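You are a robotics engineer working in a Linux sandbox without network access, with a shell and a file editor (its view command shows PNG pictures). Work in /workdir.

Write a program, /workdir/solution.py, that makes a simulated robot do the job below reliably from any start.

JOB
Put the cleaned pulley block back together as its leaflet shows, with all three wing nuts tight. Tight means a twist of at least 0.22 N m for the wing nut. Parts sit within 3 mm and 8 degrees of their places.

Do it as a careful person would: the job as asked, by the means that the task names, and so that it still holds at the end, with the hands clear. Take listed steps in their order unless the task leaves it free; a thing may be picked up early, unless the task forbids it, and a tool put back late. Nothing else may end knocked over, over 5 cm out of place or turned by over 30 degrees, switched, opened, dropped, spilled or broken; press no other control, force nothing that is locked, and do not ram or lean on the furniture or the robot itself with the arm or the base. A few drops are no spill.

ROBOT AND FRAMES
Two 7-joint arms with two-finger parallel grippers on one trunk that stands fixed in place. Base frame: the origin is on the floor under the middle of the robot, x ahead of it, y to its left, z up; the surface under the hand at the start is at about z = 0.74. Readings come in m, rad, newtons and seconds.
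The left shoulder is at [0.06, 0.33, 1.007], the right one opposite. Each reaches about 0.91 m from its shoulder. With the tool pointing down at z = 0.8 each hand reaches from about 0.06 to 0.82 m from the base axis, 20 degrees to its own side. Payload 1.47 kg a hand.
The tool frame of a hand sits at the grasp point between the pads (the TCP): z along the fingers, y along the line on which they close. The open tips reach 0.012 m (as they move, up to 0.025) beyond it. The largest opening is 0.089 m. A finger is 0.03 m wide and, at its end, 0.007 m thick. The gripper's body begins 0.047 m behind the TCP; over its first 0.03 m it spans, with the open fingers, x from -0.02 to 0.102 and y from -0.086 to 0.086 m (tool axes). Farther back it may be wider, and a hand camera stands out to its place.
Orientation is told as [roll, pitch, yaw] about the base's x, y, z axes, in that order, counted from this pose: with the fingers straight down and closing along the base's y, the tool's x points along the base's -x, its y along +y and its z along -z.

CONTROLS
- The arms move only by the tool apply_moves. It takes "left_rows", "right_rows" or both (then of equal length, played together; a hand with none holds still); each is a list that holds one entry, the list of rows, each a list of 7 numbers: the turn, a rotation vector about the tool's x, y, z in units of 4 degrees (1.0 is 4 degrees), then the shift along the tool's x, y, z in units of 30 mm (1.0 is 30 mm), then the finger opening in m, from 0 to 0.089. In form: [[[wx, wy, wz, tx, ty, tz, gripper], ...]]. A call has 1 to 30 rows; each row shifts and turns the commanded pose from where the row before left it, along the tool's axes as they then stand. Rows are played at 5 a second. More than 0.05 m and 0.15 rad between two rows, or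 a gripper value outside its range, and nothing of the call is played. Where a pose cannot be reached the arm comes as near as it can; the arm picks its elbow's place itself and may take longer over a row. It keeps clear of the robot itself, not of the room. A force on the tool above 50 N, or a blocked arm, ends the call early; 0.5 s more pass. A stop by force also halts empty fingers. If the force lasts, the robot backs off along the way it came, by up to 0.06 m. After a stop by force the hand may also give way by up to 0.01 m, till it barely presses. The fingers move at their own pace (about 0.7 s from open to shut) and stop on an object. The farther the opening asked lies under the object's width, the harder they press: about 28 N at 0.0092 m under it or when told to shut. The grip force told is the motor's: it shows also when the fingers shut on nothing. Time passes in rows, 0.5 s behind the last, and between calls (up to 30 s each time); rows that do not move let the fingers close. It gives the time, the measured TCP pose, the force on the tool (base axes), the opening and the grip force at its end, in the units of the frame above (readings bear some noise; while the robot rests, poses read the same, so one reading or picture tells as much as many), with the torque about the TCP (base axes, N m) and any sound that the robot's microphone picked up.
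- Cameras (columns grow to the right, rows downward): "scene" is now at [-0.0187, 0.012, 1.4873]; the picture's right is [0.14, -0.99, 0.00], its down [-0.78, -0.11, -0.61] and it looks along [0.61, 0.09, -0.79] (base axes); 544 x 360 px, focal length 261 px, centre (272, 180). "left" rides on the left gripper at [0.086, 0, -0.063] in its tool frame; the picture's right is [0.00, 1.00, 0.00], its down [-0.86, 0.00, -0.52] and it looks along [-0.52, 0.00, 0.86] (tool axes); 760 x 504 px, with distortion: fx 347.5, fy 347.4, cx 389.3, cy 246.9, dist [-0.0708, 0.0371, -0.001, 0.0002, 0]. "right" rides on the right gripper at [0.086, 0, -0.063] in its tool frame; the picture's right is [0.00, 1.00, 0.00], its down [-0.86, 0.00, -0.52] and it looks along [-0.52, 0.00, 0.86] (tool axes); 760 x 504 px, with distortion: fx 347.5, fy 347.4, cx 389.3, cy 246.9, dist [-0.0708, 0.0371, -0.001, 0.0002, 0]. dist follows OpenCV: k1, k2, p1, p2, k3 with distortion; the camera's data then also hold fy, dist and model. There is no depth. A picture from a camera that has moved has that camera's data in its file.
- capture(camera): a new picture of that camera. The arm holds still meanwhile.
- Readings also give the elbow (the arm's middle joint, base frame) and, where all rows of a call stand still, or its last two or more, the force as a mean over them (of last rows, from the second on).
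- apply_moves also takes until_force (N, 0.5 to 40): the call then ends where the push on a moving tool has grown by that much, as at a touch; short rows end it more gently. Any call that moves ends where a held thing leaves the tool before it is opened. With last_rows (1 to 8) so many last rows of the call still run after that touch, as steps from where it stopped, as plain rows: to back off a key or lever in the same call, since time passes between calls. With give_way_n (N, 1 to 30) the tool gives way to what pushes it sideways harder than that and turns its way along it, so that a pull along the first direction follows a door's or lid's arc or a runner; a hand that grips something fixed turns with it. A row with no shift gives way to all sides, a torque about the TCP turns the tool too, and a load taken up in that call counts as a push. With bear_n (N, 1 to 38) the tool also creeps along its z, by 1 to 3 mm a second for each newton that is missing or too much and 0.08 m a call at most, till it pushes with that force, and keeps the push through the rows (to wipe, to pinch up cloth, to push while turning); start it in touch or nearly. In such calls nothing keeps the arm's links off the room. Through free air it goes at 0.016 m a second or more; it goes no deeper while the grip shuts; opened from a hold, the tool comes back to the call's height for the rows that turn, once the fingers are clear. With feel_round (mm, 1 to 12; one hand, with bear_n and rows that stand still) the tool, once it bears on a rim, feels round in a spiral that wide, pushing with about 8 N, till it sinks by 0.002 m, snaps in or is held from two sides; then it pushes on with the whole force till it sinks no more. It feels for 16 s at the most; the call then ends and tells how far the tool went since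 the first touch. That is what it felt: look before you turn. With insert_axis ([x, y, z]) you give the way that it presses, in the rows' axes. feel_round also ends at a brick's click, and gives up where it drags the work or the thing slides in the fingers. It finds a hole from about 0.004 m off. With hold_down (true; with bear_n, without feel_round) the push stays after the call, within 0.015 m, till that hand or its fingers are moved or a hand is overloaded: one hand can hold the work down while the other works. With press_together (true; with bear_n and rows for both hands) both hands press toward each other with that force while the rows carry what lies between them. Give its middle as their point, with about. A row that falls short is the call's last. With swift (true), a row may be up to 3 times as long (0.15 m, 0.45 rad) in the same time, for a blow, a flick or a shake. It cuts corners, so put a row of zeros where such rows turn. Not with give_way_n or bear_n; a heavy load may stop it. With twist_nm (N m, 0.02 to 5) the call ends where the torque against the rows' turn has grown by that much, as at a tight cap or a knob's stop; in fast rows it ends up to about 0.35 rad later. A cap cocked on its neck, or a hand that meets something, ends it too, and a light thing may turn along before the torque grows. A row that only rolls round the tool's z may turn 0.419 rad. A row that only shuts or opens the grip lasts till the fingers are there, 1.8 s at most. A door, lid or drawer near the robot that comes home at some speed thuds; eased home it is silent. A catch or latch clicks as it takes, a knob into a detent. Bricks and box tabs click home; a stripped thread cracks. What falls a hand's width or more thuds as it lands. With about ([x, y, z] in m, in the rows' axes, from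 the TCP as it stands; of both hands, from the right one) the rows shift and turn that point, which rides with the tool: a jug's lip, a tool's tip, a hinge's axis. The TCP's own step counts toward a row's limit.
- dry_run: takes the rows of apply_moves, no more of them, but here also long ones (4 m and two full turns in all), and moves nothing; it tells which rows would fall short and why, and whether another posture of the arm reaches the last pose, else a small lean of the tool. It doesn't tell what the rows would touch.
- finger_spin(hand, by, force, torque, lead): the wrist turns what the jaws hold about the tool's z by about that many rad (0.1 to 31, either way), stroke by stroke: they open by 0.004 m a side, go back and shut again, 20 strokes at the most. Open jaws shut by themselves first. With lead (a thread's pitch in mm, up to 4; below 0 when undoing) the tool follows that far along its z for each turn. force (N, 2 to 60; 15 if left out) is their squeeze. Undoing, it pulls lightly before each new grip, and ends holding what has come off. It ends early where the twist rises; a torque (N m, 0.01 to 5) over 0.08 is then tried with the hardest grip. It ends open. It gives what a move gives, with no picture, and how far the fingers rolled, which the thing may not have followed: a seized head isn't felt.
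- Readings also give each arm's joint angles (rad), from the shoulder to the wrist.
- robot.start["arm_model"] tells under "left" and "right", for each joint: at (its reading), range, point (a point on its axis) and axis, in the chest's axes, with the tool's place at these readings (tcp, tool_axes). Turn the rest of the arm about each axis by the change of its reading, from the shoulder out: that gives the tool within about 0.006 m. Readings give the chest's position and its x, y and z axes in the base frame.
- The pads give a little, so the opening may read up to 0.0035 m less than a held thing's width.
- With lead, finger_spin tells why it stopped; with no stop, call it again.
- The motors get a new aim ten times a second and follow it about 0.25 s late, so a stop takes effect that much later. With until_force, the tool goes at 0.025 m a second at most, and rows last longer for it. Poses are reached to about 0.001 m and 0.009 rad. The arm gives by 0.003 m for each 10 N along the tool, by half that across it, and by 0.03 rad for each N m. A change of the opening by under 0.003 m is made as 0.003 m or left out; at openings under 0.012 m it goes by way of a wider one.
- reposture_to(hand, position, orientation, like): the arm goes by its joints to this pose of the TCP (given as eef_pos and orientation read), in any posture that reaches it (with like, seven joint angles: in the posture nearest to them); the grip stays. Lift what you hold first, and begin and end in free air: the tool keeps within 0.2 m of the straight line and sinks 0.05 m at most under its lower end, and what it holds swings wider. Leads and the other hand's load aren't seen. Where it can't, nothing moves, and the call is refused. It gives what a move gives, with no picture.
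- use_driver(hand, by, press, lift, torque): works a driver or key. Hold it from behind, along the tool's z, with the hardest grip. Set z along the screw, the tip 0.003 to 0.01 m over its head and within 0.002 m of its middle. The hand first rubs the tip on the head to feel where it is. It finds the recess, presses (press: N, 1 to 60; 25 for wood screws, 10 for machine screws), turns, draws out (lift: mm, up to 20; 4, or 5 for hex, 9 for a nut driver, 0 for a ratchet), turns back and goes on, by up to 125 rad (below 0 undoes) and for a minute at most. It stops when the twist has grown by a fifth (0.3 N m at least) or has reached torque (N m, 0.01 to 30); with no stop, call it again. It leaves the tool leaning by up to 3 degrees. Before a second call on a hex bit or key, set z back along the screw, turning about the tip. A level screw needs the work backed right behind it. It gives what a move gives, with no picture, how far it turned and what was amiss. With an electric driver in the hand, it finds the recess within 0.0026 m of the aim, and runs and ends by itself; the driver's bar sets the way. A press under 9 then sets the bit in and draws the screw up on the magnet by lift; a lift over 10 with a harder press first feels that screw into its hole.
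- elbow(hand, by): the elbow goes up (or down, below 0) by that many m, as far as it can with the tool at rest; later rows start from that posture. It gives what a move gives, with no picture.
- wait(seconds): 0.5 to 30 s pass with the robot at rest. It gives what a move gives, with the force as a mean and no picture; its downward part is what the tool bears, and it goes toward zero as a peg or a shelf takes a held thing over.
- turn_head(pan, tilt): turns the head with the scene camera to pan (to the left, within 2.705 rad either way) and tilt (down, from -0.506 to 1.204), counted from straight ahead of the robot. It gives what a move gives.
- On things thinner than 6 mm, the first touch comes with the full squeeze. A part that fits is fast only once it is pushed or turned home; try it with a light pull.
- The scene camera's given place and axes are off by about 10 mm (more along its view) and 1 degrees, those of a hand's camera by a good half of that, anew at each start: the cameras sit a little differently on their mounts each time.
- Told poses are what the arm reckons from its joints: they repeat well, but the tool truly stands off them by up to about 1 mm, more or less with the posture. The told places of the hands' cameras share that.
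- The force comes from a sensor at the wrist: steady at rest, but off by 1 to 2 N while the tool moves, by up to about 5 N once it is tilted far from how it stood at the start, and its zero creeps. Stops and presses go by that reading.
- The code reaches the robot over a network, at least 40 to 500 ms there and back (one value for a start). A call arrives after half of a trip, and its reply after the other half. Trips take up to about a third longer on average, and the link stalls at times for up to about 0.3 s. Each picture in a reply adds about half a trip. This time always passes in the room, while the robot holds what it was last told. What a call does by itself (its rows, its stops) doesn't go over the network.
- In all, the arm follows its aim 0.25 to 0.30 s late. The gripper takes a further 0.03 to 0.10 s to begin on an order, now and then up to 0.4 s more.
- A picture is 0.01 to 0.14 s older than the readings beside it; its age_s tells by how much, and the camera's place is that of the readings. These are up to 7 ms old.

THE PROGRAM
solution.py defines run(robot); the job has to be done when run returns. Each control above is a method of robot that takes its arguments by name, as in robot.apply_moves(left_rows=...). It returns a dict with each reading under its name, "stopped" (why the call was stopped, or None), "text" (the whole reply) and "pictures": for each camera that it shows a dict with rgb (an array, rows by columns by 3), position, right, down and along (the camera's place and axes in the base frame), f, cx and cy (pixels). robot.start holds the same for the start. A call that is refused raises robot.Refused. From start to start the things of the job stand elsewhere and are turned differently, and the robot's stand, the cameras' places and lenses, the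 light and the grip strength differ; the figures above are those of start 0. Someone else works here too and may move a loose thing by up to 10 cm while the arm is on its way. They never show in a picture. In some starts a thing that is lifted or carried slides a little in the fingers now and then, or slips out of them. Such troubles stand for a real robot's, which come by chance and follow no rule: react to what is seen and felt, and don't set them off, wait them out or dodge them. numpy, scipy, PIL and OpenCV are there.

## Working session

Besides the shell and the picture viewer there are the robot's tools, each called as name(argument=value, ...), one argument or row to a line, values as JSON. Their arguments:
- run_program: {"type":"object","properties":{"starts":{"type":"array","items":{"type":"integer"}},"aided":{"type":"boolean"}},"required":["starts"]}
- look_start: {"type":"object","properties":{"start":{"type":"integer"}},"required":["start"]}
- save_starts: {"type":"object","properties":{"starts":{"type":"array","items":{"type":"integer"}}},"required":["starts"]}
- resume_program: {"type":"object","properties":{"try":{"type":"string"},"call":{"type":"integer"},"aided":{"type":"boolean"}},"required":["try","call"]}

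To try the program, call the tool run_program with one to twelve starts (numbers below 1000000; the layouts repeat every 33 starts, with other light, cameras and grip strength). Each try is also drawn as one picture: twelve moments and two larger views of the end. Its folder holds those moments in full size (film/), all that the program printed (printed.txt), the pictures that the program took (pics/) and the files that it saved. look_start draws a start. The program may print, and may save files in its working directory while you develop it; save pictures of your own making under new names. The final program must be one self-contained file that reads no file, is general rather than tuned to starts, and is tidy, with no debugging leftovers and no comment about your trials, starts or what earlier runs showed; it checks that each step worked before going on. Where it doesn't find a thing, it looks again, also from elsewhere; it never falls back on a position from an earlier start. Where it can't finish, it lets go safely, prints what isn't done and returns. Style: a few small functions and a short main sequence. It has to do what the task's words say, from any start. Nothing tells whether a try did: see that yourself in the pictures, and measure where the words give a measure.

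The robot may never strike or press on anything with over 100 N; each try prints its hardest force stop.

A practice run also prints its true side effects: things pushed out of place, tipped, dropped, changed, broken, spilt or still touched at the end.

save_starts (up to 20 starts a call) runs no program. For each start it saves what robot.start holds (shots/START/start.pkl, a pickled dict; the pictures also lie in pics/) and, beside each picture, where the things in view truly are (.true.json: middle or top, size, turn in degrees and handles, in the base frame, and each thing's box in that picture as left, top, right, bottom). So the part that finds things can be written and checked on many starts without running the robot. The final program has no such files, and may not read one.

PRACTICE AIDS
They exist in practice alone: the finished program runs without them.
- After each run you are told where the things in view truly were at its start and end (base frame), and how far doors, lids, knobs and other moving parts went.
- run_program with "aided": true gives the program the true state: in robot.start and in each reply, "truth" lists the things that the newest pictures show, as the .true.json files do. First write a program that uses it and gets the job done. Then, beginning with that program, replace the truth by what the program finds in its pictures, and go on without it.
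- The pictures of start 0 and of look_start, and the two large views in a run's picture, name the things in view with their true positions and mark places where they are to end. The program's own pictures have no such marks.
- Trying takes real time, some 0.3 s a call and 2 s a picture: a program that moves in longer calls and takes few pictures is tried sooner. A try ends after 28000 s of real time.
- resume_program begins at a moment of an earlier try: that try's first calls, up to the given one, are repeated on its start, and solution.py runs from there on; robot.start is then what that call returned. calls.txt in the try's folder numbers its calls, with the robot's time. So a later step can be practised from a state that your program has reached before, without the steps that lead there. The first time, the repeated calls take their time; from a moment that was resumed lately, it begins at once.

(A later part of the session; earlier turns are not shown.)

run_program(
  starts=[311,314,317,320,323,326,329,332,335,338,341,344],
)

```text
start 311: the program ran to its end; ended at 1168 s after 565 calls; force stops 0; side effects: none; picture: runs/039_start311/film.png
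truly, at the start (base frame, m): red pinned cheek plate middle [0.459, 0.094, 0.77], turned -110.0 degrees; grooved sheave middle [0.496, 0.475, 0.748], turned 104.0 degrees; brass bush middle [0.611, 0.515, 0.749], turned 33.0 degrees; tall black spacer middle [0.558, -0.076, 0.749], turned 168.0 degrees; short silver collar middle [0.742, 0.137, 0.746], turned -45.0 degrees; grooved sheave middle [0.581, 0.213, 0.748], turned 179.0 degrees; brass bush middle [0.691, 0.443, 0.749], turned -91.0 degrees; tall black spacer middle [0.599, 0.038, 0.749], turned -124.0 degrees; short silver collar middle [0.591, -0.125, 0.746], turned 140.0 degrees; yellow hook middle [0.68, 0.286, 0.748], turned 66.0 degrees; grey middle plate middle [0.706, -0.126, 0.756], turned -105.0 degrees; red cover plate middle [0.796, -0.138, 0.756], turned -105.0 degrees; wide washer middle [0.671, 0.181, 0.756], turned -89.0 degrees; wide washer middle [0.672, 0.126, 0.756], turned -89.0 degrees; wide washer middle [0.673, 0.071, 0.756], turned -89.0 degrees; wing nut middle [0.576, -0.167, 0.749], turned 19.0 degrees
truly, at the end (base frame, m): red pinned cheek plate middle [0.437, 0.013, 0.77], turned -130.0 degrees; yellow hook middle [0.493, 0.08, 0.765], turned -129.0 degrees; grey middle plate middle [0.417, -0.011, 0.765], turned -129.0 degrees; red cover plate middle [0.436, 0.012, 0.787], turned -130.0 degrees; wide washer middle [0.436, 0.013, 0.791], turned 154.0 degrees; wide washer middle [0.472, 0.055, 0.791], turned 138.0 degrees; wide washer middle [0.402, -0.029, 0.791], turned 153.0 degrees; wing nut middle [0.401, -0.029, 0.801], turned -135.0 degrees; rusty size fourteen socket middle [0.515, -0.45, 0.753], turned -90.0 degrees; rusty size twenty-four socket middle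 [0.515, -0.385, 0.758], turned -90.0 degrees; rusty size seventeen socket middle [0.515, -0.32, 0.754], turned -90.0 degrees; rusty size twenty-two socket middle [0.58, -0.45, 0.756], turned -90.0 degrees; rusty size twelve socket middle [0.58, -0.385, 0.752], turned -90.0 degrees; rusty size nineteen socket middle [0.58, -0.32, 0.755], turned -90.0 degrees; white rack base middle [0.57, -0.6, 0.792], turned -90.0 degrees; long grey tube middle [0.66, -0.47, 0.762], turned -90.0 degrees
The pulley block is together and its three wing nuts are tight.

start 314: the program ran to its end; ended at 1201 s after 616 calls; force stops 1, the hardest at 50 N; side effects: none; picture: runs/039_start314/film.png
truly, at the start (base frame, m): red pinned cheek plate middle [0.509, -0.025, 0.77], turned 77.0 degrees; grooved sheave middle [0.502, 0.275, 0.748], turned -99.0 degrees; brass bush middle [0.614, 0.155, 0.749], turned 141.0 degrees; tall black spacer middle [0.585, 0.202, 0.749], turned 167.0 degrees; short silver collar middle [0.503, 0.096, 0.746], turned 56.0 degrees; grooved sheave middle [0.412, 0.303, 0.748], turned -121.0 degrees; brass bush middle [0.652, 0.101, 0.749], turned -169.0 degrees; tall black spacer middle [0.553, 0.164, 0.749], turned -66.0 degrees; short silver collar middle [0.431, -0.262, 0.746], turned -26.0 degrees; yellow hook middle [0.576, 0.391, 0.748], turned 104.0 degrees; grey middle plate middle [0.633, -0.222, 0.756], turned -114.0 degrees; red cover plate middle [0.721, -0.248, 0.756], turned -114.0 degrees; wide washer middle [0.619, 0.043, 0.756], turned -100.0 degrees; wide washer middle [0.609, -0.011, 0.756], turned -100.0 degrees; wide washer middle [0.6, -0.065, 0.756], turned -100.0 degrees; wing nut middle [0.386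, 0.096, 0.749], turned 91.0 degrees
truly, at the end (base frame, m): red pinned cheek plate middle [0.459, 0.029, 0.77], turned -46.0 degrees; grooved sheave middle [0.46, 0.029, 0.753], turned -145.0 degrees; yellow hook middle [0.398, 0.092, 0.765], turned -44.0 degrees; grey middle plate middle [0.482, 0.006, 0.765], turned -45.0 degrees; red cover plate middle [0.46, 0.028, 0.787], turned 134.0 degrees; wide washer middle [0.421, 0.068, 0.791], turned -121.0 degrees; wide washer middle [0.46, 0.029, 0.791], turned -149.0 degrees; wide washer middle [0.498, -0.011, 0.791], turned -147.0 degrees; wing nut middle [0.459, 0.029, 0.801], turned -74.0 degrees; wing nut middle [0.498, -0.011, 0.801], turned 27.0 degrees; wing nut middle [0.421, 0.068, 0.801], turned -60.0 degrees; rusty size twenty-four socket middle [0.515, -0.435, 0.758], turned -90.0 degrees; rusty size fourteen socket middle [0.515, -0.5, 0.753], turned -90.0 degrees; rusty size seventeen socket middle [0.515, -0.37, 0.754], turned -90.0 degrees; rusty size twelve socket middle [0.58, -0.435, 0.752], turned -90.0 degrees; rusty size twenty-two socket middle [0.58, -0.5, 0.756], turned -90.0 degrees
The pulley block is together and its three wing nuts are tight.

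start 317: the program ran to its end; ended at 1246 s after 581 calls; force stops 0; side effects: none; picture: runs/039_start317/film.png
truly, at the start (base frame, m): red pinned cheek plate middle [0.362, 0.092, 0.77], turned 178.0 degrees; grooved sheave middle [0.424, 0.207, 0.748], turned -167.0 degrees; brass bush middle [0.494, 0.203, 0.749], turned -144.0 degrees; tall black spacer middle [0.69, 0.104, 0.749], turned 9.0 degrees; short silver collar middle [0.496, 0.091, 0.746], turned -104.0 degrees; grooved sheave middle [0.543, 0.321, 0.748], turned -178.0 degrees; brass bush middle [0.373, 0.32, 0.749], turned 56.0 degrees; tall black spacer middle [0.62, 0.133, 0.749], turned -102.0 degrees; short silver collar middle [0.681, 0.023, 0.746], turned -50.0 degrees; yellow hook middle [0.724, 0.397, 0.748], turned 75.0 degrees; grey middle plate middle [0.683, -0.208, 0.756], turned -92.0 degrees; red cover plate middle [0.774, -0.198, 0.756], turned -92.0 degrees; wide washer middle [0.583, 0.075, 0.756], turned -99.0 degrees; wide washer middle [0.574, 0.021, 0.756], turned -99.0 degrees; wide washer middle [0.566, -0.033, 0.756], turned -99.0 degrees; wing nut middle [0.449, -0.074, 0.749], turned -28.0 degrees
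truly, at the end (base frame, m): red pinned cheek plate middle [0.42, 0.025, 0.77], turned 124.0 degrees; yellow hook middle [0.371, 0.098, 0.765], turned -55.0 degrees; grey middle plate middle [0.438, -0.001, 0.765], turned -56.0 degrees; red cover plate middle [0.42, 0.025, 0.787], turned 124.0 degrees; wide washer middle [0.389, 0.071, 0.791], turned -133.0 degrees; wide washer middle [0.42, 0.025, 0.791], turned -135.0 degrees; wing nut middle [0.42, 0.025, 0.801], turned -161.0 degrees; wing nut middle [0.451, -0.021, 0.801], turned -158.0 degrees; wing nut middle [0.389, 0.07, 0.801], turned 19.0 degrees; rusty size twenty-four socket middle [0.515, -0.435, 0.758], turned -90.0 degrees; rusty size fourteen socket middle [0.515, -0.5, 0.753], turned -90.0 degrees; rusty size seventeen socket middle [0.515, -0.37, 0.754], turned -90.0 degrees; rusty size twelve socket middle [0.58, -0.435, 0.752], turned -90.0 degrees; rusty size twenty-two socket middle [0.58, -0.5, 0.756], turned -90.0 degrees; rusty size nineteen socket middle [0.58, -0.37, 0.755], turned -90.0 degrees; long grey tube middle [0.66, -0.52, 0.762], turned -90.0 degrees
The pulley block is together and its three wing nuts are tight.

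start 320: the program ran to its end; ended at 1148 s after 553 calls; force stops 0; side effects: none; picture: runs/039_start320/film.png
truly, at the start (base frame, m): red pinned cheek plate middle [0.481, 0.124, 0.77], turned 172.0 degrees; grooved sheave middle [0.643, 0.464, 0.748], turned -95.0 degrees; brass bush middle [0.519, 0.226, 0.749], turned 14.0 degrees; tall black spacer middle [0.63, 0.295, 0.749], turned 84.0 degrees; short silver collar middle [0.586, -0.173, 0.746], turned -117.0 degrees; grooved sheave middle [0.457, 0.27, 0.748], turned -11.0 degrees; brass bush middle [0.554, 0.044, 0.749], turned 89.0 degrees; tall black spacer middle [0.329, 0.278, 0.749], turned 18.0 degrees; short silver collar middle [0.545, -0.109, 0.746], turned -7.0 degrees; yellow hook middle [0.694, 0.374, 0.748], turned 174.0 degrees; grey middle plate middle [0.707, -0.182, 0.756], turned -111.0 degrees; red cover plate middle [0.795, -0.203, 0.756], turned -111.0 degrees; wide washer middle [0.717, 0.065, 0.756], turned -92.0 degrees; wide washer middle [0.716, 0.011, 0.756], turned -92.0 degrees; wide washer middle [0.714, -0.044, 0.756], turned -92.0 degrees; wing nut middle [0.355, -0.065, 0.749], turned 173.0 degrees
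truly, at the end (base frame, m): red pinned cheek plate middle [0.439, 0.0, 0.77], turned 61.0 degrees; yellow hook middle [0.483, 0.076, 0.765], turned -119.0 degrees; grey middle plate middle [0.423, -0.028, 0.765], turned -119.0 degrees; red cover plate middle [0.439, -0.001, 0.787], turned -119.0 degrees; wide washer middle [0.412, -0.048, 0.791], turned -37.0 degrees; wide washer middle [0.439, -0.001, 0.791], turned 166.0 degrees; wide washer middle [0.466, 0.047, 0.791], turned 162.0 degrees; wing nut middle [0.412, -0.048, 0.801], turned 41.0 degrees; wing nut middle [0.439, 0.0, 0.801], turned 139.0 degrees; wing nut middle [0.466, 0.048, 0.801], turned 149.0 degrees; rusty size twenty-four socket middle [0.515, -0.435, 0.758], turned -90.0 degrees; rusty size fourteen socket middle [0.515, -0.5, 0.753], turned -90.0 degrees; rusty size seventeen socket middle [0.515, -0.37, 0.754], turned -90.0 degrees; rusty size twelve socket middle [0.58, -0.435, 0.752], turned -90.0 degrees; rusty size twenty-two socket middle [0.58, -0.5, 0.756], turned -90.0 degrees; rusty size nineteen socket middle [0.58, -0.37, 0.755], turned -90.0 degrees
The pulley block is together and its three wing nuts are tight.

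start 323: the program ran to its end; ended at 1340 s after 563 calls; force stops 0; side effects: none; picture: runs/039_start323/film.png
truly, at the start (base frame, m): red pinned cheek plate middle [0.517, 0.136, 0.77], turned 49.0 degrees; grooved sheave middle [0.637, 0.317, 0.748], turned -125.0 degrees; brass bush middle [0.695, 0.122, 0.749], turned 139.0 degrees; tall black spacer middle [0.541, -0.038, 0.749], turned -103.0 degrees; short silver collar middle [0.587, -0.24, 0.746], turned 9.0 degrees; grooved sheave middle [0.495, 0.312, 0.748], turned 29.0 degrees; brass bush middle [0.679, 0.24, 0.749], turned 129.0 degrees; tall black spacer middle [0.692, 0.03, 0.749], turned -150.0 degrees; short silver collar middle [0.825, -0.083, 0.746], turned -19.0 degrees; yellow hook middle [0.523, 0.398, 0.748], turned -178.0 degrees; grey middle plate middle [0.667, -0.216, 0.756], turned -87.0 degrees; red cover plate middle [0.756, -0.199, 0.756], turned -87.0 degrees; wide washer middle [0.644, 0.175, 0.756], turned -88.0 degrees; wide washer middle [0.646, 0.12, 0.756], turned -88.0 degrees; wide washer middle [0.647, 0.065, 0.756], turned -88.0 degrees; wing nut middle [0.366, -0.138, 0.749], turned -168.0 degrees
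truly, at the end (base frame, m): red pinned cheek plate middle [0.438, 0.008, 0.77], turned -128.0 degrees; yellow hook middle [0.494, 0.077, 0.765], turned -128.0 degrees; grey middle plate middle [0.419, -0.017, 0.765], turned -128.0 degrees; red cover plate middle [0.438, 0.008, 0.787], turned -128.0 degrees; wide washer middle [0.404, -0.035, 0.791], turned 153.0 degrees; wide washer middle [0.472, 0.051, 0.791], turned 153.0 degrees; wide washer middle [0.438, 0.008, 0.791], turned 154.0 degrees; wing nut middle [0.472, 0.052, 0.801], turned -139.0 degrees; rusty size twenty-four socket middle [0.515, -0.435, 0.758], turned -90.0 degrees; rusty size fourteen socket middle [0.515, -0.5, 0.753], turned -90.0 degrees; rusty size seventeen socket middle [0.515, -0.37, 0.754], turned -90.0 degrees; rusty size twelve socket middle [0.58, -0.435, 0.752], turned -90.0 degrees; rusty size twenty-two socket middle [0.58, -0.5, 0.756], turned -90.0 degrees; rusty size nineteen socket middle [0.58, -0.37, 0.755], turned -90.0 degrees; long grey tube middle [0.66, -0.52, 0.762], turned -90.0 degrees; short black collar middle [0.66, -0.455, 0.747], turned -90.0 degrees
The pulley block is together and its three wing nuts are tight.

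start 326: the program ran to its end; ended at 1414 s after 604 calls; force stops 0; side effects: none; picture: runs/039_start326/film.png
truly, at the start (base frame, m): red pinned cheek plate middle [0.356, 0.26, 0.77], turned 95.0 degrees; grooved sheave middle [0.646, 0.229, 0.748], turned -140.0 degrees; brass bush middle [0.566, 0.319, 0.749], turned -57.0 degrees; short silver collar middle [0.862, -0.083, 0.746], turned -14.0 degrees; grooved sheave middle [0.674, 0.409, 0.748], turned -18.0 degrees; brass bush middle [0.754, 0.044, 0.749], turned -104.0 degrees; tall black spacer middle [0.637, 0.081, 0.749], turned 103.0 degrees; short silver collar middle [0.601, -0.177, 0.746], turned -61.0 degrees; yellow hook middle [0.524, 0.573, 0.748], turned 99.0 degrees; grey middle plate middle [0.705, -0.079, 0.756], turned -90.0 degrees; red cover plate middle [0.795, -0.067, 0.756], turned -90.0 degrees; wide washer middle [0.732, 0.266, 0.756], turned -84.0 degrees; wide washer middle [0.738, 0.211, 0.756], turned -84.0 degrees; wide washer middle [0.744, 0.157, 0.756], turned -84.0 degrees; wing nut middle [0.491, 0.185, 0.749], turned 5.0 degrees; wing nut middle [0.643, -0.122, 0.749], turned -85.0 degrees
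truly, at the end (base frame, m): red pinned cheek plate middle [0.463, 0.037, 0.77], turned -56.0 degrees; yellow hook middle [0.512, -0.036, 0.765], turned 125.0 degrees; grey middle plate middle [0.446, 0.063, 0.765], turned 124.0 degrees; red cover plate middle [0.463, 0.038, 0.787], turned 124.0 degrees; wide washer middle [0.494, -0.009, 0.791], turned -132.0 degrees; wide washer middle [0.463, 0.037, 0.791], turned -131.0 degrees; wide washer middle [0.432, 0.082, 0.791], turned -133.0 degrees; wing nut middle [0.432, 0.083, 0.801], turned 134.0 degrees; wing nut middle [0.494, -0.008, 0.801], turned 10.0 degrees; wing nut middle [0.463, 0.037, 0.801], turned 131.0 degrees; rusty size fourteen socket middle [0.565, -0.4, 0.753], turned -90.0 degrees; rusty size twenty-four socket middle [0.565, -0.335, 0.758], turned -90.0 degrees; rusty size twenty-two socket middle [0.63, -0.4, 0.756], turned -90.0 degrees; rusty size seventeen socket middle [0.565, -0.27, 0.754], turned -90.0 degrees; white rack base middle [0.62, -0.55, 0.792], turned -90.0 degrees; rusty size twelve socket middle [0.63, -0.335, 0.752], turned -90.0 degrees
The pulley block is together and its three wing nuts are tight.

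start 329: the program ran to its end; ended at 1349 s after 610 calls; force stops 0; side effects: none; picture: runs/039_start329/film.png
truly, at the start (base frame, m): red pinned cheek plate middle [0.422, -0.127, 0.77], turned -91.0 degrees; grooved sheave middle [0.389, 0.094, 0.748], turned -84.0 degrees; brass bush middle [0.626, 0.24, 0.749], turned 85.0 degrees; tall black spacer middle [0.684, 0.23, 0.749], turned -143.0 degrees; short silver collar middle [0.503, -0.181, 0.746], turned -13.0 degrees; grooved sheave middle [0.555, 0.072, 0.748], turned -68.0 degrees; brass bush middle [0.455, 0.044, 0.749], turned 60.0 degrees; tall black spacer middle [0.409, 0.389, 0.749], turned -165.0 degrees; short silver collar middle [0.622, -0.122, 0.746], turned 96.0 degrees; yellow hook middle [0.609, 0.325, 0.748], turned -76.0 degrees; grey middle plate middle [0.594, -0.231, 0.756], turned -117.0 degrees; red cover plate middle [0.68, -0.26, 0.756], turned -117.0 degrees; wide washer middle [0.669, 0.112, 0.756], turned -100.0 degrees; wide washer middle [0.659, 0.057, 0.756], turned -100.0 degrees; wide washer middle [0.649, 0.003, 0.756], turned -100.0 degrees; wing nut middle [0.53, 0.143, 0.749], turned 90.0 degrees
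truly, at the end (base frame, m): red pinned cheek plate middle [0.432, 0.003, 0.77], turned 126.0 degrees; grooved sheave middle [0.432, 0.002, 0.753], turned -108.0 degrees; yellow hook middle [0.38, 0.074, 0.765], turned -53.0 degrees; grey middle plate middle [0.451, -0.023, 0.765], turned -54.0 degrees; red cover plate middle [0.432, 0.002, 0.787], turned 126.0 degrees; wide washer middle [0.464, -0.042, 0.791], turned -133.0 degrees; wide washer middle [0.432, 0.002, 0.791], turned -131.0 degrees; wide washer middle [0.4, 0.047, 0.791], turned -133.0 degrees; wing nut middle [0.432, 0.003, 0.801], turned -76.0 degrees; wing nut middle [0.399, 0.047, 0.801], turned -154.0 degrees; rusty size seventeen socket middle [0.515, -0.42, 0.754], turned -90.0 degrees; rusty size twenty-four socket middle [0.515, -0.485, 0.758], turned -90.0 degrees; rusty size fourteen socket middle [0.515, -0.55, 0.753], turned -90.0 degrees; rusty size nineteen socket middle [0.58, -0.42, 0.755], turned -90.0 degrees; rusty size twelve socket middle [0.58, -0.485, 0.752], turned -90.0 degrees; rusty size twenty-two socket middle [0.58, -0.55, 0.756], turned -90.0 degrees
The pulley block is together and its three wing nuts are tight.

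start 332: the program ran to its end; ended at 1125 s after 576 calls; force stops 0; side effects: none; picture: runs/039_start332/film.png
truly, at the start (base frame, m): red pinned cheek plate middle [0.488, 0.161, 0.77], turned -120.0 degrees; grooved sheave middle [0.486, 0.343, 0.748], turned -115.0 degrees; brass bush middle [0.604, 0.143, 0.749], turned -7.0 degrees; tall black spacer middle [0.589, 0.031, 0.749], turned 167.0 degrees; short silver collar middle [0.441, -0.127, 0.746], turned 70.0 degrees; grooved sheave middle [0.576, 0.487, 0.748], turned 54.0 degrees; brass bush middle [0.652, 0.263, 0.749], turned 133.0 degrees; tall black spacer middle [0.694, 0.268, 0.749], turned 84.0 degrees; short silver collar middle [0.741, 0.269, 0.746], turned -2.0 degrees; yellow hook middle [0.682, 0.438, 0.748], turned 102.0 degrees; grey middle plate middle [0.68, -0.182, 0.756], turned -85.0 degrees; red cover plate middle [0.769, -0.161, 0.756], turned -85.0 degrees; wide washer middle [0.734, 0.163, 0.756], turned -116.0 degrees; wide washer middle [0.71, 0.114, 0.756], turned -116.0 degrees; wide washer middle [0.685, 0.065, 0.756], turned -116.0 degrees; wing nut middle [0.645, -0.055, 0.749], turned 156.0 degrees
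truly, at the end (base frame, m): red pinned cheek plate middle [0.487, 0.012, 0.77], turned 50.0 degrees; yellow hook middle [0.544, 0.079, 0.765], turned -130.0 degrees; grey middle plate middle [0.467, -0.012, 0.765], turned -130.0 degrees; red cover plate middle [0.486, 0.012, 0.787], turned -130.0 degrees; wide washer middle [0.522, 0.054, 0.791], turned -25.0 degrees; wide washer middle [0.487, 0.012, 0.791], turned 125.0 degrees; wide washer middle [0.452, -0.031, 0.791], turned 141.0 degrees; wing nut middle [0.487, 0.012, 0.801], turned 30.0 degrees; wing nut middle [0.522, 0.055, 0.801], turned -146.0 degrees; wing nut middle [0.452, -0.03, 0.801], turned 19.0 degrees; rusty size fourteen socket middle [0.565, -0.45, 0.753], turned -90.0 degrees; rusty size twenty-four socket middle [0.565, -0.385, 0.758], turned -90.0 degrees; rusty size seventeen socket middle [0.565, -0.32, 0.754], turned -90.0 degrees; rusty size twenty-two socket middle [0.63, -0.45, 0.756], turned -90.0 degrees; rusty size twelve socket middle [0.63, -0.385, 0.752], turned -90.0 degrees; rusty size nineteen socket middle [0.63, -0.32, 0.755], turned -90.0 degrees
The pulley block is together and its three wing nuts are tight.

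start 335: the program ran to its end; ended at 1391 s after 591 calls; force stops 0; side effects: none; picture: runs/039_start335/film.png
truly, at the start (base frame, m): red pinned cheek plate middle [0.356, -0.096, 0.77], turned 120.0 degrees; grooved sheave middle [0.604, 0.374, 0.748], turned 46.0 degrees; brass bush middle [0.353, 0.381, 0.749], turned -5.0 degrees; tall black spacer middle [0.51, 0.302, 0.749], turned 111.0 degrees; short silver collar middle [0.503, -0.008, 0.746], turned -74.0 degrees; grooved sheave middle [0.543, 0.098, 0.748], turned 141.0 degrees; brass bush middle [0.509, 0.195, 0.749], turned 161.0 degrees; tall black spacer middle [0.614, 0.067, 0.749], turned 56.0 degrees; short silver collar middle [0.55, 0.019, 0.746], turned -94.0 degrees; yellow hook middle [0.351, 0.256, 0.748], turned -22.0 degrees; grey middle plate middle [0.635, -0.134, 0.756], turned -95.0 degrees; red cover plate middle [0.726, -0.13, 0.756], turned -95.0 degrees; wide washer middle [0.683, 0.213, 0.756], turned -82.0 degrees; wide washer middle [0.691, 0.159, 0.756], turned -82.0 degrees; wide washer middle [0.698, 0.104, 0.756], turned -82.0 degrees; wing nut middle [0.479, -0.108, 0.749], turned -34.0 degrees
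truly, at the end (base frame, m): red pinned cheek plate middle [0.411, -0.053, 0.77], turned 44.0 degrees; grooved sheave middle [0.41, -0.053, 0.753], turned 35.0 degrees; yellow hook middle [0.347, -0.114, 0.765], turned 46.0 degrees; grey middle plate middle [0.433, -0.031, 0.765], turned 44.0 degrees; red cover plate middle [0.411, -0.053, 0.787], turned -136.0 degrees; wide washer middle [0.411, -0.053, 0.791], turned 145.0 degrees; wide washer middle [0.371, -0.091, 0.791], turned 147.0 degrees; wide washer middle [0.45, -0.014, 0.791], turned 148.0 degrees; wing nut middle [0.371, -0.091, 0.801], turned -167.0 degrees; wing nut middle [0.45, -0.014, 0.801], turned 34.0 degrees; wing nut middle [0.411, -0.053, 0.801], turned 97.0 degrees; rusty size twenty-four socket middle [0.515, -0.435, 0.758], turned -90.0 degrees; rusty size fourteen socket middle [0.515, -0.5, 0.753], turned -90.0 degrees; rusty size seventeen socket middle [0.515, -0.37, 0.754], turned -90.0 degrees; rusty size twelve socket middle [0.58, -0.435, 0.752], turned -90.0 degrees; rusty size twenty-two socket middle [0.58, -0.5, 0.756], turned -90.0 degrees
The pulley block is together and its three wing nuts are tight.

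start 338: the program ran to its end; ended at 1324 s after 567 calls; force stops 0; side effects: none; picture: runs/039_start338/film.png
truly, at the start (base frame, m): red pinned cheek plate middle [0.562, 0.091, 0.77], turned -52.0 degrees; grooved sheave middle [0.624, 0.433, 0.748], turned -177.0 degrees; brass bush middle [0.52, 0.391, 0.749], turned 157.0 degrees; tall black spacer middle [0.462, 0.187, 0.749], turned -67.0 degrees; short silver collar middle [0.794, -0.09, 0.746], turned 147.0 degrees; grooved sheave middle [0.405, 0.223, 0.748], turned -85.0 degrees; brass bush middle [0.468, 0.261, 0.749], turned -63.0 degrees; tall black spacer middle [0.436, 0.134, 0.749], turned 131.0 degrees; short silver collar middle [0.373, 0.105, 0.746], turned 168.0 degrees; yellow hook middle [0.615, 0.296, 0.748], turned -131.0 degrees; grey middle plate middle [0.621, -0.086, 0.756], turned -93.0 degrees; red cover plate middle [0.711, -0.079, 0.756], turned -93.0 degrees; wide washer middle [0.692, 0.179, 0.756], turned -98.0 degrees; wide washer middle [0.684, 0.125, 0.756], turned -98.0 degrees; wide washer middle [0.676, 0.07, 0.756], turned -98.0 degrees; wing nut middle [0.53, 0.256, 0.749], turned 174.0 degrees
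truly, at the end (base frame, m): red pinned cheek plate middle [0.446, 0.026, 0.77], turned -61.0 degrees; yellow hook middle [0.488, -0.051, 0.765], turned 120.0 degrees; grey middle plate middle [0.431, 0.054, 0.765], turned 119.0 degrees; red cover plate middle [0.446, 0.027, 0.787], turned 119.0 degrees; wide washer middle [0.419, 0.075, 0.791], turned -151.0 degrees; wide washer middle [0.472, -0.022, 0.791], turned -138.0 degrees; wide washer middle [0.445, 0.027, 0.791], turned -138.0 degrees; wing nut middle [0.446, 0.026, 0.801], turned -50.0 degrees; wing nut middle [0.419, 0.075, 0.801], turned -140.0 degrees; wing nut middle [0.472, -0.022, 0.801], turned -170.0 degrees; rusty size fourteen socket middle [0.515, -0.45, 0.753], turned -90.0 degrees; rusty size twenty-four socket middle [0.515, -0.385, 0.758], turned -90.0 degrees; rusty size seventeen socket middle [0.515, -0.32, 0.754], turned -90.0 degrees; rusty size twenty-two socket middle [0.58, -0.45, 0.756], turned -90.0 degrees; rusty size twelve socket middle [0.58, -0.385, 0.752], turned -90.0 degrees; rusty size nineteen socket middle [0.58, -0.32, 0.755], turned -90.0 degrees
The pulley block is together and its three wing nuts are tight.

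start 341: the program ran to its end; ended at 2164 s after 923 calls; force stops 0; side effects: none; picture: runs/039_start341/film.png
truly, at the start (base frame, m): red pinned cheek plate middle [0.621, 0.411, 0.77], turned -85.0 degrees; grooved sheave middle [0.707, 0.537, 0.748], turned 68.0 degrees; brass bush middle [0.754, 0.374, 0.749], turned -109.0 degrees; tall black spacer middle [0.617, 0.532, 0.749], turned 105.0 degrees; short silver collar middle [0.649, 0.106, 0.746], turned 60.0 degrees; grooved sheave middle [0.498, 0.475, 0.748], turned -66.0 degrees; brass bush middle [0.697, 0.401, 0.749], turned -155.0 degrees; tall black spacer middle [0.649, 0.184, 0.749], turned -98.0 degrees; short silver collar middle [0.569, 0.104, 0.746], turned -63.0 degrees; yellow hook middle [0.461, 0.371, 0.748], turned -155.0 degrees; grey middle plate middle [0.641, -0.117, 0.756], turned -76.0 degrees; red cover plate middle [0.725, -0.082, 0.756], turned -76.0 degrees; wide washer middle [0.739, 0.243, 0.756], turned -107.0 degrees; wide washer middle [0.723, 0.191, 0.756], turned -107.0 degrees; wide washer middle [0.707, 0.138, 0.756], turned -107.0 degrees; wing nut middle [0.542, -0.01, 0.749], turned -123.0 degrees
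truly, at the end (base frame, m): red pinned cheek plate middle [0.447, -0.002, 0.77], turned 46.0 degrees; yellow hook middle [0.51, 0.06, 0.765], turned -134.0 degrees; grey middle plate middle [0.426, -0.025, 0.765], turned -135.0 degrees; red cover plate middle [0.447, -0.003, 0.787], turned -134.0 degrees; wide washer middle [0.409, -0.042, 0.791], turned 123.0 degrees; wide washer middle [0.447, -0.002, 0.791], turned 121.0 degrees; wide washer middle [0.486, 0.036, 0.791], turned 135.0 degrees; wing nut middle [0.486, 0.037, 0.801], turned 21.0 degrees; wing nut middle [0.409, -0.042, 0.801], turned 137.0 degrees; wing nut middle [0.447, -0.002, 0.801], turned -56.0 degrees; rusty size fourteen socket middle [0.565, -0.4, 0.753], turned -90.0 degrees; rusty size twenty-four socket middle [0.565, -0.335, 0.758], turned -90.0 degrees; rusty size twenty-two socket middle [0.63, -0.4, 0.756], turned -90.0 degrees; rusty size seventeen socket middle [0.565, -0.27, 0.754], turned -90.0 degrees; white rack base middle [0.62, -0.55, 0.792], turned -90.0 degrees; rusty size twelve socket middle [0.63, -0.335, 0.752], turned -90.0 degrees
The pulley block is together and its three wing nuts are tight.

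start 344: the program ran to its end; ended at 1364 s after 631 calls; force stops 0; side effects: none; picture: runs/039_start344/film.png
truly, at the start (base frame, m): red pinned cheek plate middle [0.459, 0.094, 0.77], turned -110.0 degrees; grooved sheave middle [0.496, 0.475, 0.748], turned 104.0 degrees; brass bush middle [0.611, 0.515, 0.749], turned 33.0 degrees; tall black spacer middle [0.558, -0.076, 0.749], turned 168.0 degrees; short silver collar middle [0.742, 0.137, 0.746], turned -45.0 degrees; grooved sheave middle [0.581, 0.213, 0.748], turned 179.0 degrees; brass bush middle [0.691, 0.443, 0.749], turned -91.0 degrees; tall black spacer middle [0.599, 0.038, 0.749], turned -124.0 degrees; short silver collar middle [0.591, -0.125, 0.746], turned 140.0 degrees; yellow hook middle [0.68, 0.286, 0.748], turned 66.0 degrees; grey middle plate middle [0.706, -0.126, 0.756], turned -105.0 degrees; red cover plate middle [0.796, -0.138, 0.756], turned -105.0 degrees; wide washer middle [0.671, 0.181, 0.756], turned -89.0 degrees; wide washer middle [0.672, 0.126, 0.756], turned -89.0 degrees; wide washer middle [0.673, 0.071, 0.756], turned -89.0 degrees; wing nut middle [0.576, -0.167, 0.749], turned 19.0 degrees
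truly, at the end (base frame, m): red pinned cheek plate middle [0.438, -0.001, 0.77], turned -133.0 degrees; yellow hook middle [0.498, 0.064, 0.765], turned -131.0 degrees; grey middle plate middle [0.417, -0.024, 0.765], turned -133.0 degrees; red cover plate middle [0.438, -0.001, 0.787], turned -133.0 degrees; wide washer middle [0.438, -0.001, 0.791], turned 154.0 degrees; wide washer middle [0.475, 0.039, 0.791], turned 152.0 degrees; wide washer middle [0.401, -0.041, 0.791], turned 152.0 degrees; wing nut middle [0.438, -0.001, 0.801], turned -161.0 degrees; wing nut middle [0.475, 0.04, 0.801], turned 132.0 degrees; rusty size fourteen socket middle [0.515, -0.45, 0.753], turned -90.0 degrees; rusty size twenty-four socket middle [0.515, -0.385, 0.758], turned -90.0 degrees; rusty size seventeen socket middle [0.515, -0.32, 0.754], turned -90.0 degrees; rusty size twenty-two socket middle [0.58, -0.45, 0.756], turned -90.0 degrees; rusty size twelve socket middle [0.58, -0.385, 0.752], turned -90.0 degrees; rusty size nineteen socket middle [0.58, -0.32, 0.755], turned -90.0 degrees; white rack base middle [0.57, -0.6, 0.792], turned -90.0 degrees
The pulley block is together and its three wing nuts are tight.
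```

```bash
cd /workdir; for s in 311 314 317 320 323 326 329 332 335 338 341 344; do echo == $s; ./lg 039_start$s | grep -e TROU -e NUTS -e 'dragged' -e 'rummage.*(' -e 'felt' | grep -v locate | sed -e 's/  */ /g' -e 's/np.int64//' | cut -c1-110 | awk '!/NUTS/{print} /NUTS/{l=$0} END{print l}'; done; grep -n 'STOP\|stopped' runs/039_start314/log.txt | grep -v 'changed by' | grep -v twist_nm | cut -c1-300
```

```text
== 311
[226] felt round [-0.1 0.44 0.7 0.05 0.4 ] [0.1 0. 0.1]
[564] NUTS [(0.33, 0.0), (0.44, 0.0), (0.39, 0.0)]
== 314
[29] TROUBLE the right arm has not got where it was sent
[93] TROUBLE the right arm has not got where it was sent
[184] TROUBLE the left arm has not got where it was sent
[232] TROUBLE the collar has been moved
[615] NUTS [(0.35, 0.0), (0.36, 0.0), (0.4, 0.0)]
== 317
[580] NUTS [(0.35, 0.0), (0.4, 0.0), (0.36, 0.0)]
== 320
[174] felt round [-2.39 -3.42 8.6 -0.91 0. ] [-0.1 0.3 -1.2]
[551] NUTS [(0.35, 0.0), (0.47, 0.0), (0.34, 0.0)]
== 323
[287] felt round [-0.01 0.08 2.6 -0.36 0.4 ] [-1.2 -5.8 2.5]
[562] NUTS [(0.34, 0.0), (0.46, 0.0), (0.35, 0.0)]
== 326
[232] felt round [-0.31 0.94 -0.5 -0.16 0.52] [0.1 0.1 0.7]
[269] felt round [-0.29 0.75 11.7 0.28 0.11] [5.3 1.7 2.6]
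[342] felt round [-0.27 -0.05 2.7 -0.01 0.57] [0.5 0.1 0.4]
[603] NUTS [(0.36, 0.0), (0.4, 0.0), (0.38, 0.0)]
== 329
[151] TROUBLE the left arm has not got where it was sent
[195] TROUBLE the right arm has not got where it was sent
[238] felt round [ 0.97 -0.34 -1.1 -0.01 -0.11] [-2.1 -1.8 2. ]
[609] NUTS [(0.34, 0.0), (0.45, 0.0), (0.4, 0.0)]
== 332
[237] felt round [-0.1 0.75 -0.3 0.13 0.17] [0.4 0.1 0.5]
[574] NUTS [(0.33, 0.0), (0.45, 0.0), (0.37, 0.0)]
== 335
[73] TROUBLE the collar has been moved
[590] NUTS [(0.38, 0.0), (0.47, 0.0), (0.35, 0.0)]
== 338
[230] felt round [-0.51 -0.05 -0.2 -0.18 1.2 ] [ 1. 0.2 -0.1]
[566] NUTS [(0.36, 0.0), (0.44, 0.0), (0.36, 0.0)]
== 341
[257] TROUBLE the right arm has not got where it was sent
[278] TROUBLE the right arm has not got where it was sent
[314] rummage cover plate [443.9 1.65 740. ] ((1184), array([474., -20., 750.]))
[316] rummage cover plate [474. -20. 750.] ((2416), array([472., -8., 750.]))
[318] rummage cover plate [472. -8. 750.] ((2296), array([474., 8., 750.]))
[321] dragged None [54.14 53.07 4.3 -0.01 0.29] [-0.1 -0.2 5.6]
[537] dragged None [53.13 51.86 -0.84 0.22 0. ] [-2.3 -2.3 5.1]
[634] TROUBLE can't get an upright hold of the wing nut
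[732] TROUBLE can't get an upright hold of the wing nut
[803] TROUBLE the left arm has not got where it was sent
[922] NUTS [(0.38, 0.0), (0.42, 0.0), (0.37, 0.0)]
== 344
[108] TROUBLE the bush has been moved
[199] felt round [ 3.59 -1.89 20.2 0.49 0.11] [0.7 2.9 0.9]
[202] felt round [ 3.29 -7.79 20. -0.02 -0.11] [1.9 0.9 1.7]
[203] TROUBLE the middle plate has not gone down its pin
[292] felt round [ 2.22 2.09 11.8 0. 0. ] [-2.8 -2.6 0.2]
[630] NUTS [(0.34, 0.0), (0.35, 0.0), (0.57, 0.0)]
34:[29]     apply r 20  [0.5099, -0.0243, 0.8132] [0.1, 0.1, -103.2] F [0.0, -0.2, -0.1] M [0.02, 0.0, 0.0] w 0.0129 0.1 q [1.32, 0.61, -0.82, 1.9, 0.57, 0.88, -1.12] t 57.1 stopped in row 4 (right hand): the force on the tool passed its limit at 50
111:[93]     apply r 20  [0.3986, -0.0776, 0.8307] [0.4, -0.1, -175.4] F [0.2, -0.1, 0.1] M [0.0, 0.02, -0.01] w 0.0 19.9 q [0.8, 0.07, -0.16, 2.4, 0.01, 0.69, 0.56] t 194.2 stopped in row 13 (right hand): the held thing left the tool; the commanded
247:[184]     apply l 26  [0.4872, 0.2371, 0.8018] [0.1, 0.2, 57.9] F [0.0, -0.3, -0.1] M [0.04, 0.01, 0.0] w 0.0 23.4 q [-0.08, 0.18, 0.29, 2.36, -0.09, 0.61, -1.85] t 373.8 stopped in row 13 (left hand): the held thing left the tool; the commanded 
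```

```bash
cd /workdir; ./rng 039_start314 23 36 nothing | cut -c1-230; grep '^\[29\]' runs/039_start314/log.txt | cut -c200-700
```

```text
[23]  r 12  [0.4986, -0.0806, 0.862] [0.1, 20.1, -102.7] F [0.7, -1.3, 0.0] w 0.0889 0.0 q [1.28, 0.23, -0.86, 2.24, 0.76, 0.67, -1.48] t 48.5 
[24] locate cheek plate False 0.74 0.84 0.95 [508.69 -24.64 740.    76.93] True
[25]  r 10  [0.5096, -0.024, 0.8327] [0.0, 0.0, -103.2] F [0.0, -0.3, 0.0] w 0.0416 0.0 q [1.34, 0.58, -0.84, 1.89, 0.53, 0.92, -1.1] t 51.6 
[26] hover cheek plate False right 0.0 180.0 0.71 [0. 0. 0. 0.]
[27]  r 10 {'until_force': 6} [0.5096, -0.0238, 0.7877] [-0.1, 0.0, -103.1] F [-0.5, 0.0, 0.1] w 0.0416 0.0 q [1.28, 0.65, -0.76, 1.9, 0.6, 0.83, -1.14] t 54.3 
[28]  r 2  [0.5095, -0.0239, 0.7878] [0.0, 0.0, -103.2] F [-1.3, -0.2, 0.3] w 0.0119 27.4 q [1.28, 0.65, -0.76, 1.9, 0.6, 0.83, -1.14] t 55.6 
[28] gripped 0.0119 [ 0.28  0.87  0.16 -0.12  0.  ]
[29]  r 20  [0.5099, -0.0243, 0.8132] [0.1, 0.1, -103.2] F [0.0, -0.2, -0.1] w 0.0129 0.1 q [1.32, 0.61, -0.82, 1.9, 0.57, 0.88, -1.12] t 57.1 STOP4  passed its limit at 50
[29] TROUBLE the right arm has not got where it was sent
[30]  r 2  [0.5097, -0.024, 0.8115] [0.1, 0.1, -103.1] F [0.2, -0.3, 0.0] w 0.0203 0.1 q [1.32, 0.61, -0.81, 1.9, 0.57, 0.88, -1.12] t 58.4 
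[31]  r 5  [0.5096, -0.0241, 0.8591] [0.1, 0.1, -103.2] F [-0.3, -0.2, 0.1] w 0.0203 0.0 q [1.35, 0.52, -0.86, 1.87, 0.48, 0.96, -1.07] t 60.0 
[32]  r 14  [0.4956, -0.0829, 0.8604] [0.0, 20.1, -103.0] F [0.5, -1.0, 0.1] w 0.0886 0.0 q [1.24, 0.21, -0.82, 2.25, 0.74, 0.65, -1.47] t 63.4 
[33] locate cheek plate False 0.74 0.84 0.95 [509.16 -24.89 740.    76.91] True
[34]  r 10  [0.5101, -0.0249, 0.8318] [0.1, 0.2, -103.2] F [-0.1, -0.1, 0.4] w 0.0416 0.0 q [1.32, 0.56, -0.82, 1.89, 0.52, 0.91, -1.09] t 66.5 
[35] hover cheek plate False right 0.0 180.0 0.71 [0. 0. 0. 0.]
[36]  r 10 {'until_force': 6} [0.5093, -0.0252, 0.7869] [0.0, 0.2, -103.2] F [-0.2, -0.2, 0.3] w 0.0416 0.0 q [1.28, 0.65, -0.76, 1.91, 0.6, 0.83, -1.14] t 69.2 

): the force on the tool passed its limit at 50
```

```bash
cd /workdir && ./lg 039_start341 | awk -F'[][]' '$2>=520 && $2<=815' | grep -v -e 'block ' -e stroke -e twist | sed -e 's/  */ /g' -e 's/np.int64//' | cut -c1-120 | head -70
```

```text
[532] STATE screw_down 0 t 1155.8
[532] NUTS [(0.32, 0.0), (0.36, 0.0)]
[534] locate wing nut False 0.74 0.95 0.89 [497.95 141.35 740. -33.42] True
[534] locate wing nut True 0.74 0.34 0.18 [ 497.22 146.59 740. -130.62] True
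[536] drag [45. 0.] [ 0.13 0.16 17.26 0.1 0.23] [-0.1 -0.2 0.8]
[537] dragged None [53.13 51.86 -0.84 0.22 0. ] [-2.3 -2.3 5.1]
[543] locate wing nut False 0.74 0.12 0.0 [560.93 208.86 740. -71.02] True
[543] locate wing nut True 0.74 0.13 0.0 [ 563.93 196.86 740. -152.27] True
[545] locate wing nut False 0.74 0.29 0.24 [509.08 156.79 740. 94.32] True
[545] locate wing nut True 0.74 0.71 0.58 [ 517.32 160.04 740. -136.15] True
[545] search wing nut [553.13 193.86 740. ] [ 517.32 160.04 740. -136.15] 1
[547] locate wing nut False 0.74 0.31 0.21 [513.35 152.49 740. -13.76] True
[547] locate wing nut True 0.74 0.7 0.67 [ 516.98 159.69 740. -136.21] True
[552] hover wing nut True left 0.0 0.0 0.6 [ 0. -0.6 0. 3.11]
[553] touch [ 0.82 -1.57 -1.46 -0.27 0. ]
[555] gripped 0.0337 [ 0.62 -0.67 0.44 -0.1 0. ]
[559] put down wing nut True [469.99 199.02 749.26 157.38]
[564] locate wing nut False 0.74 0.36 0.21 [470.35 191.87 740. -64.24] True
[564] locate wing nut True 0.74 0.77 0.66 [463.6 187.7 740. 60.56] True
[566] hover wing nut True left 0.0 0.0 0.64 [-1.8 0. 0. 3.11]
[568] gripped 0.0337 [ 0.87 -0.11 -0.68 0.12 0. ]
[571] put down wing nut True [470.12 197.81 749.95 160.76]
[576] locate wing nut False 0.74 0.34 0.23 [464.61 188.08 740. 30.46] True
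[576] locate wing nut True 0.74 0.79 0.72 [468.1 180.22 740. 87.48] True
[578] hover wing nut True left 0.0 0.0 0.62 [-1.2 -0.6 0. 3.11]
[580] gripped 0.0337 [ 0.53 -0.59 -0.49 0.01 0. ]
[583] put down wing nut True [470. 199.59 749.06 159.8 ]
[588] locate wing nut False 0.74 0.34 0.23 [464.51 195.75 740. 21.22] True
[588] locate wing nut True 0.74 0.77 0.75 [466.54 186.9 740. 74.6 ] True
[590] hover wing nut True left 0.0 0.0 0.6 [-1.2 -0.6 0. 3.11]
[592] gripped 0.0337 [ 1.02 0.09 -0.34 0.11 0. ]
[595] put down wing nut True [470.04 207.35 749.84 160.5 ]
[600] locate wing nut False 0.74 0.34 0.27 [471.28 200.63 740. -47.29] True
[600] locate wing nut True 0.74 0.78 0.74 [466.81 194.22 740. 77.37] True
[602] hover wing nut True left 0.0 0.0 0.58 [-1.8 -1.2 0. 3.11]
[604] gripped 0.0337 [ 0.63 -0.4 -0.58 0.03 0. ]
[607] put down wing nut True [469.42 204.05 749.28 161.36]
[612] locate wing nut False 0.74 0.33 0.22 [464.63 197.94 740. 23.02] True
[612] locate wing nut True 0.74 0.77 0.68 [466.42 190.56 740. 76.75] True
[614] hover wing nut True left 0.0 0.0 0.6 [ 0. -1.2 0. -3.11]
[616] gripped 0.0337 [ 0.46 -0.1 -0.39 0.02 0.11]
[619] put down wing nut True [469.22 200.55 749.41 161.17]
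[624] locate wing nut False 0.74 0.34 0.19 [463.9 195.52 740. 26.24] True
[624] locate wing nut True 0.74 0.78 0.75 [466.06 187.69 740. 76.05] True
[626] hover wing nut True left 0.0 0.0 0.6 [-1.2 -0.6 0. 3.11]
[628] gripped 0.0337 [ 0.76 -0.08 -0.68 -0.08 0. ]
[631] put down wing nut True [469.26 197.65 749.65 160.62]
[634] TROUBLE can't get an upright hold of the wing nut
[636] locate wing nut False 0.74 0.34 0.21 [463.98 191.51 740. 29.86] True
[636] locate wing nut True 0.74 0.79 0.7 [465.95 183.77 740. 77.01] True
[638] hover wing nut True left 0.0 0.0 0.59 [-1.8 -1.2 0. 3.11]
[640] gripped 0.0337 [ 0.2 -0.37 -0.6 -0.12 0. ]
[643] put down wing nut True [469.83 204.16 749.21 160.57]
[648] locate wing nut False 0.74 0.35 0.22 [470.05 197.78 740. -53.13] True
[648] locate wing nut True 0.74 0.78 0.74 [464.96 191.65 740. 72.52] True
[650] hover wing nut True left 0.0 0.0 0.61 [-1.2 -0.6 0. 3.11]
[651] touch [ 0.4 0.48 -1.44 0.08 -0.17]
[653] gripped 0.0337 [ 0.2 0.38 0.56 0.08 -0. ]
[656] put down wing nut True [470.21 202.02 749.28 161.34]
[661] locate wing nut False 0.74 0.33 0.25 [471.38 194.33 740. -50.41] True
[661] locate wing nut True 0.74 0.8 0.71 [466.63 188.05 740. 74.85] True
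[663] hover wing nut True left 0.0 0.0 0.6 [-1.2 -0.6 0. 3.11]
[665] gripped 0.0337 [ 0.22 -0.47 -0.35 -0.13 0. ]
[668] put down wing nut True [469.28 198.06 748.98 160.62]
[673] locate wing nut False 0.74 0.33 0.19 [463.95 192.84 740. 27.45] True
[673] locate wing nut True 0.74 0.78 0.64 [466.27 184.73 740. 76.77] True
[675] hover wing nut True left 0.0 0.0 0.59 [ 0. -1.2 0. -3.11]
[677] gripped 0.0337 [ 1.4 -0.12 -0.55 -0.11 0. ]
[680] put down wing nut True [469.81 205.31 749.81 160.43]
[685] locate wing nut False 0.74 0.32 0.23 [471.71 194.17 740. -38.96] True
```

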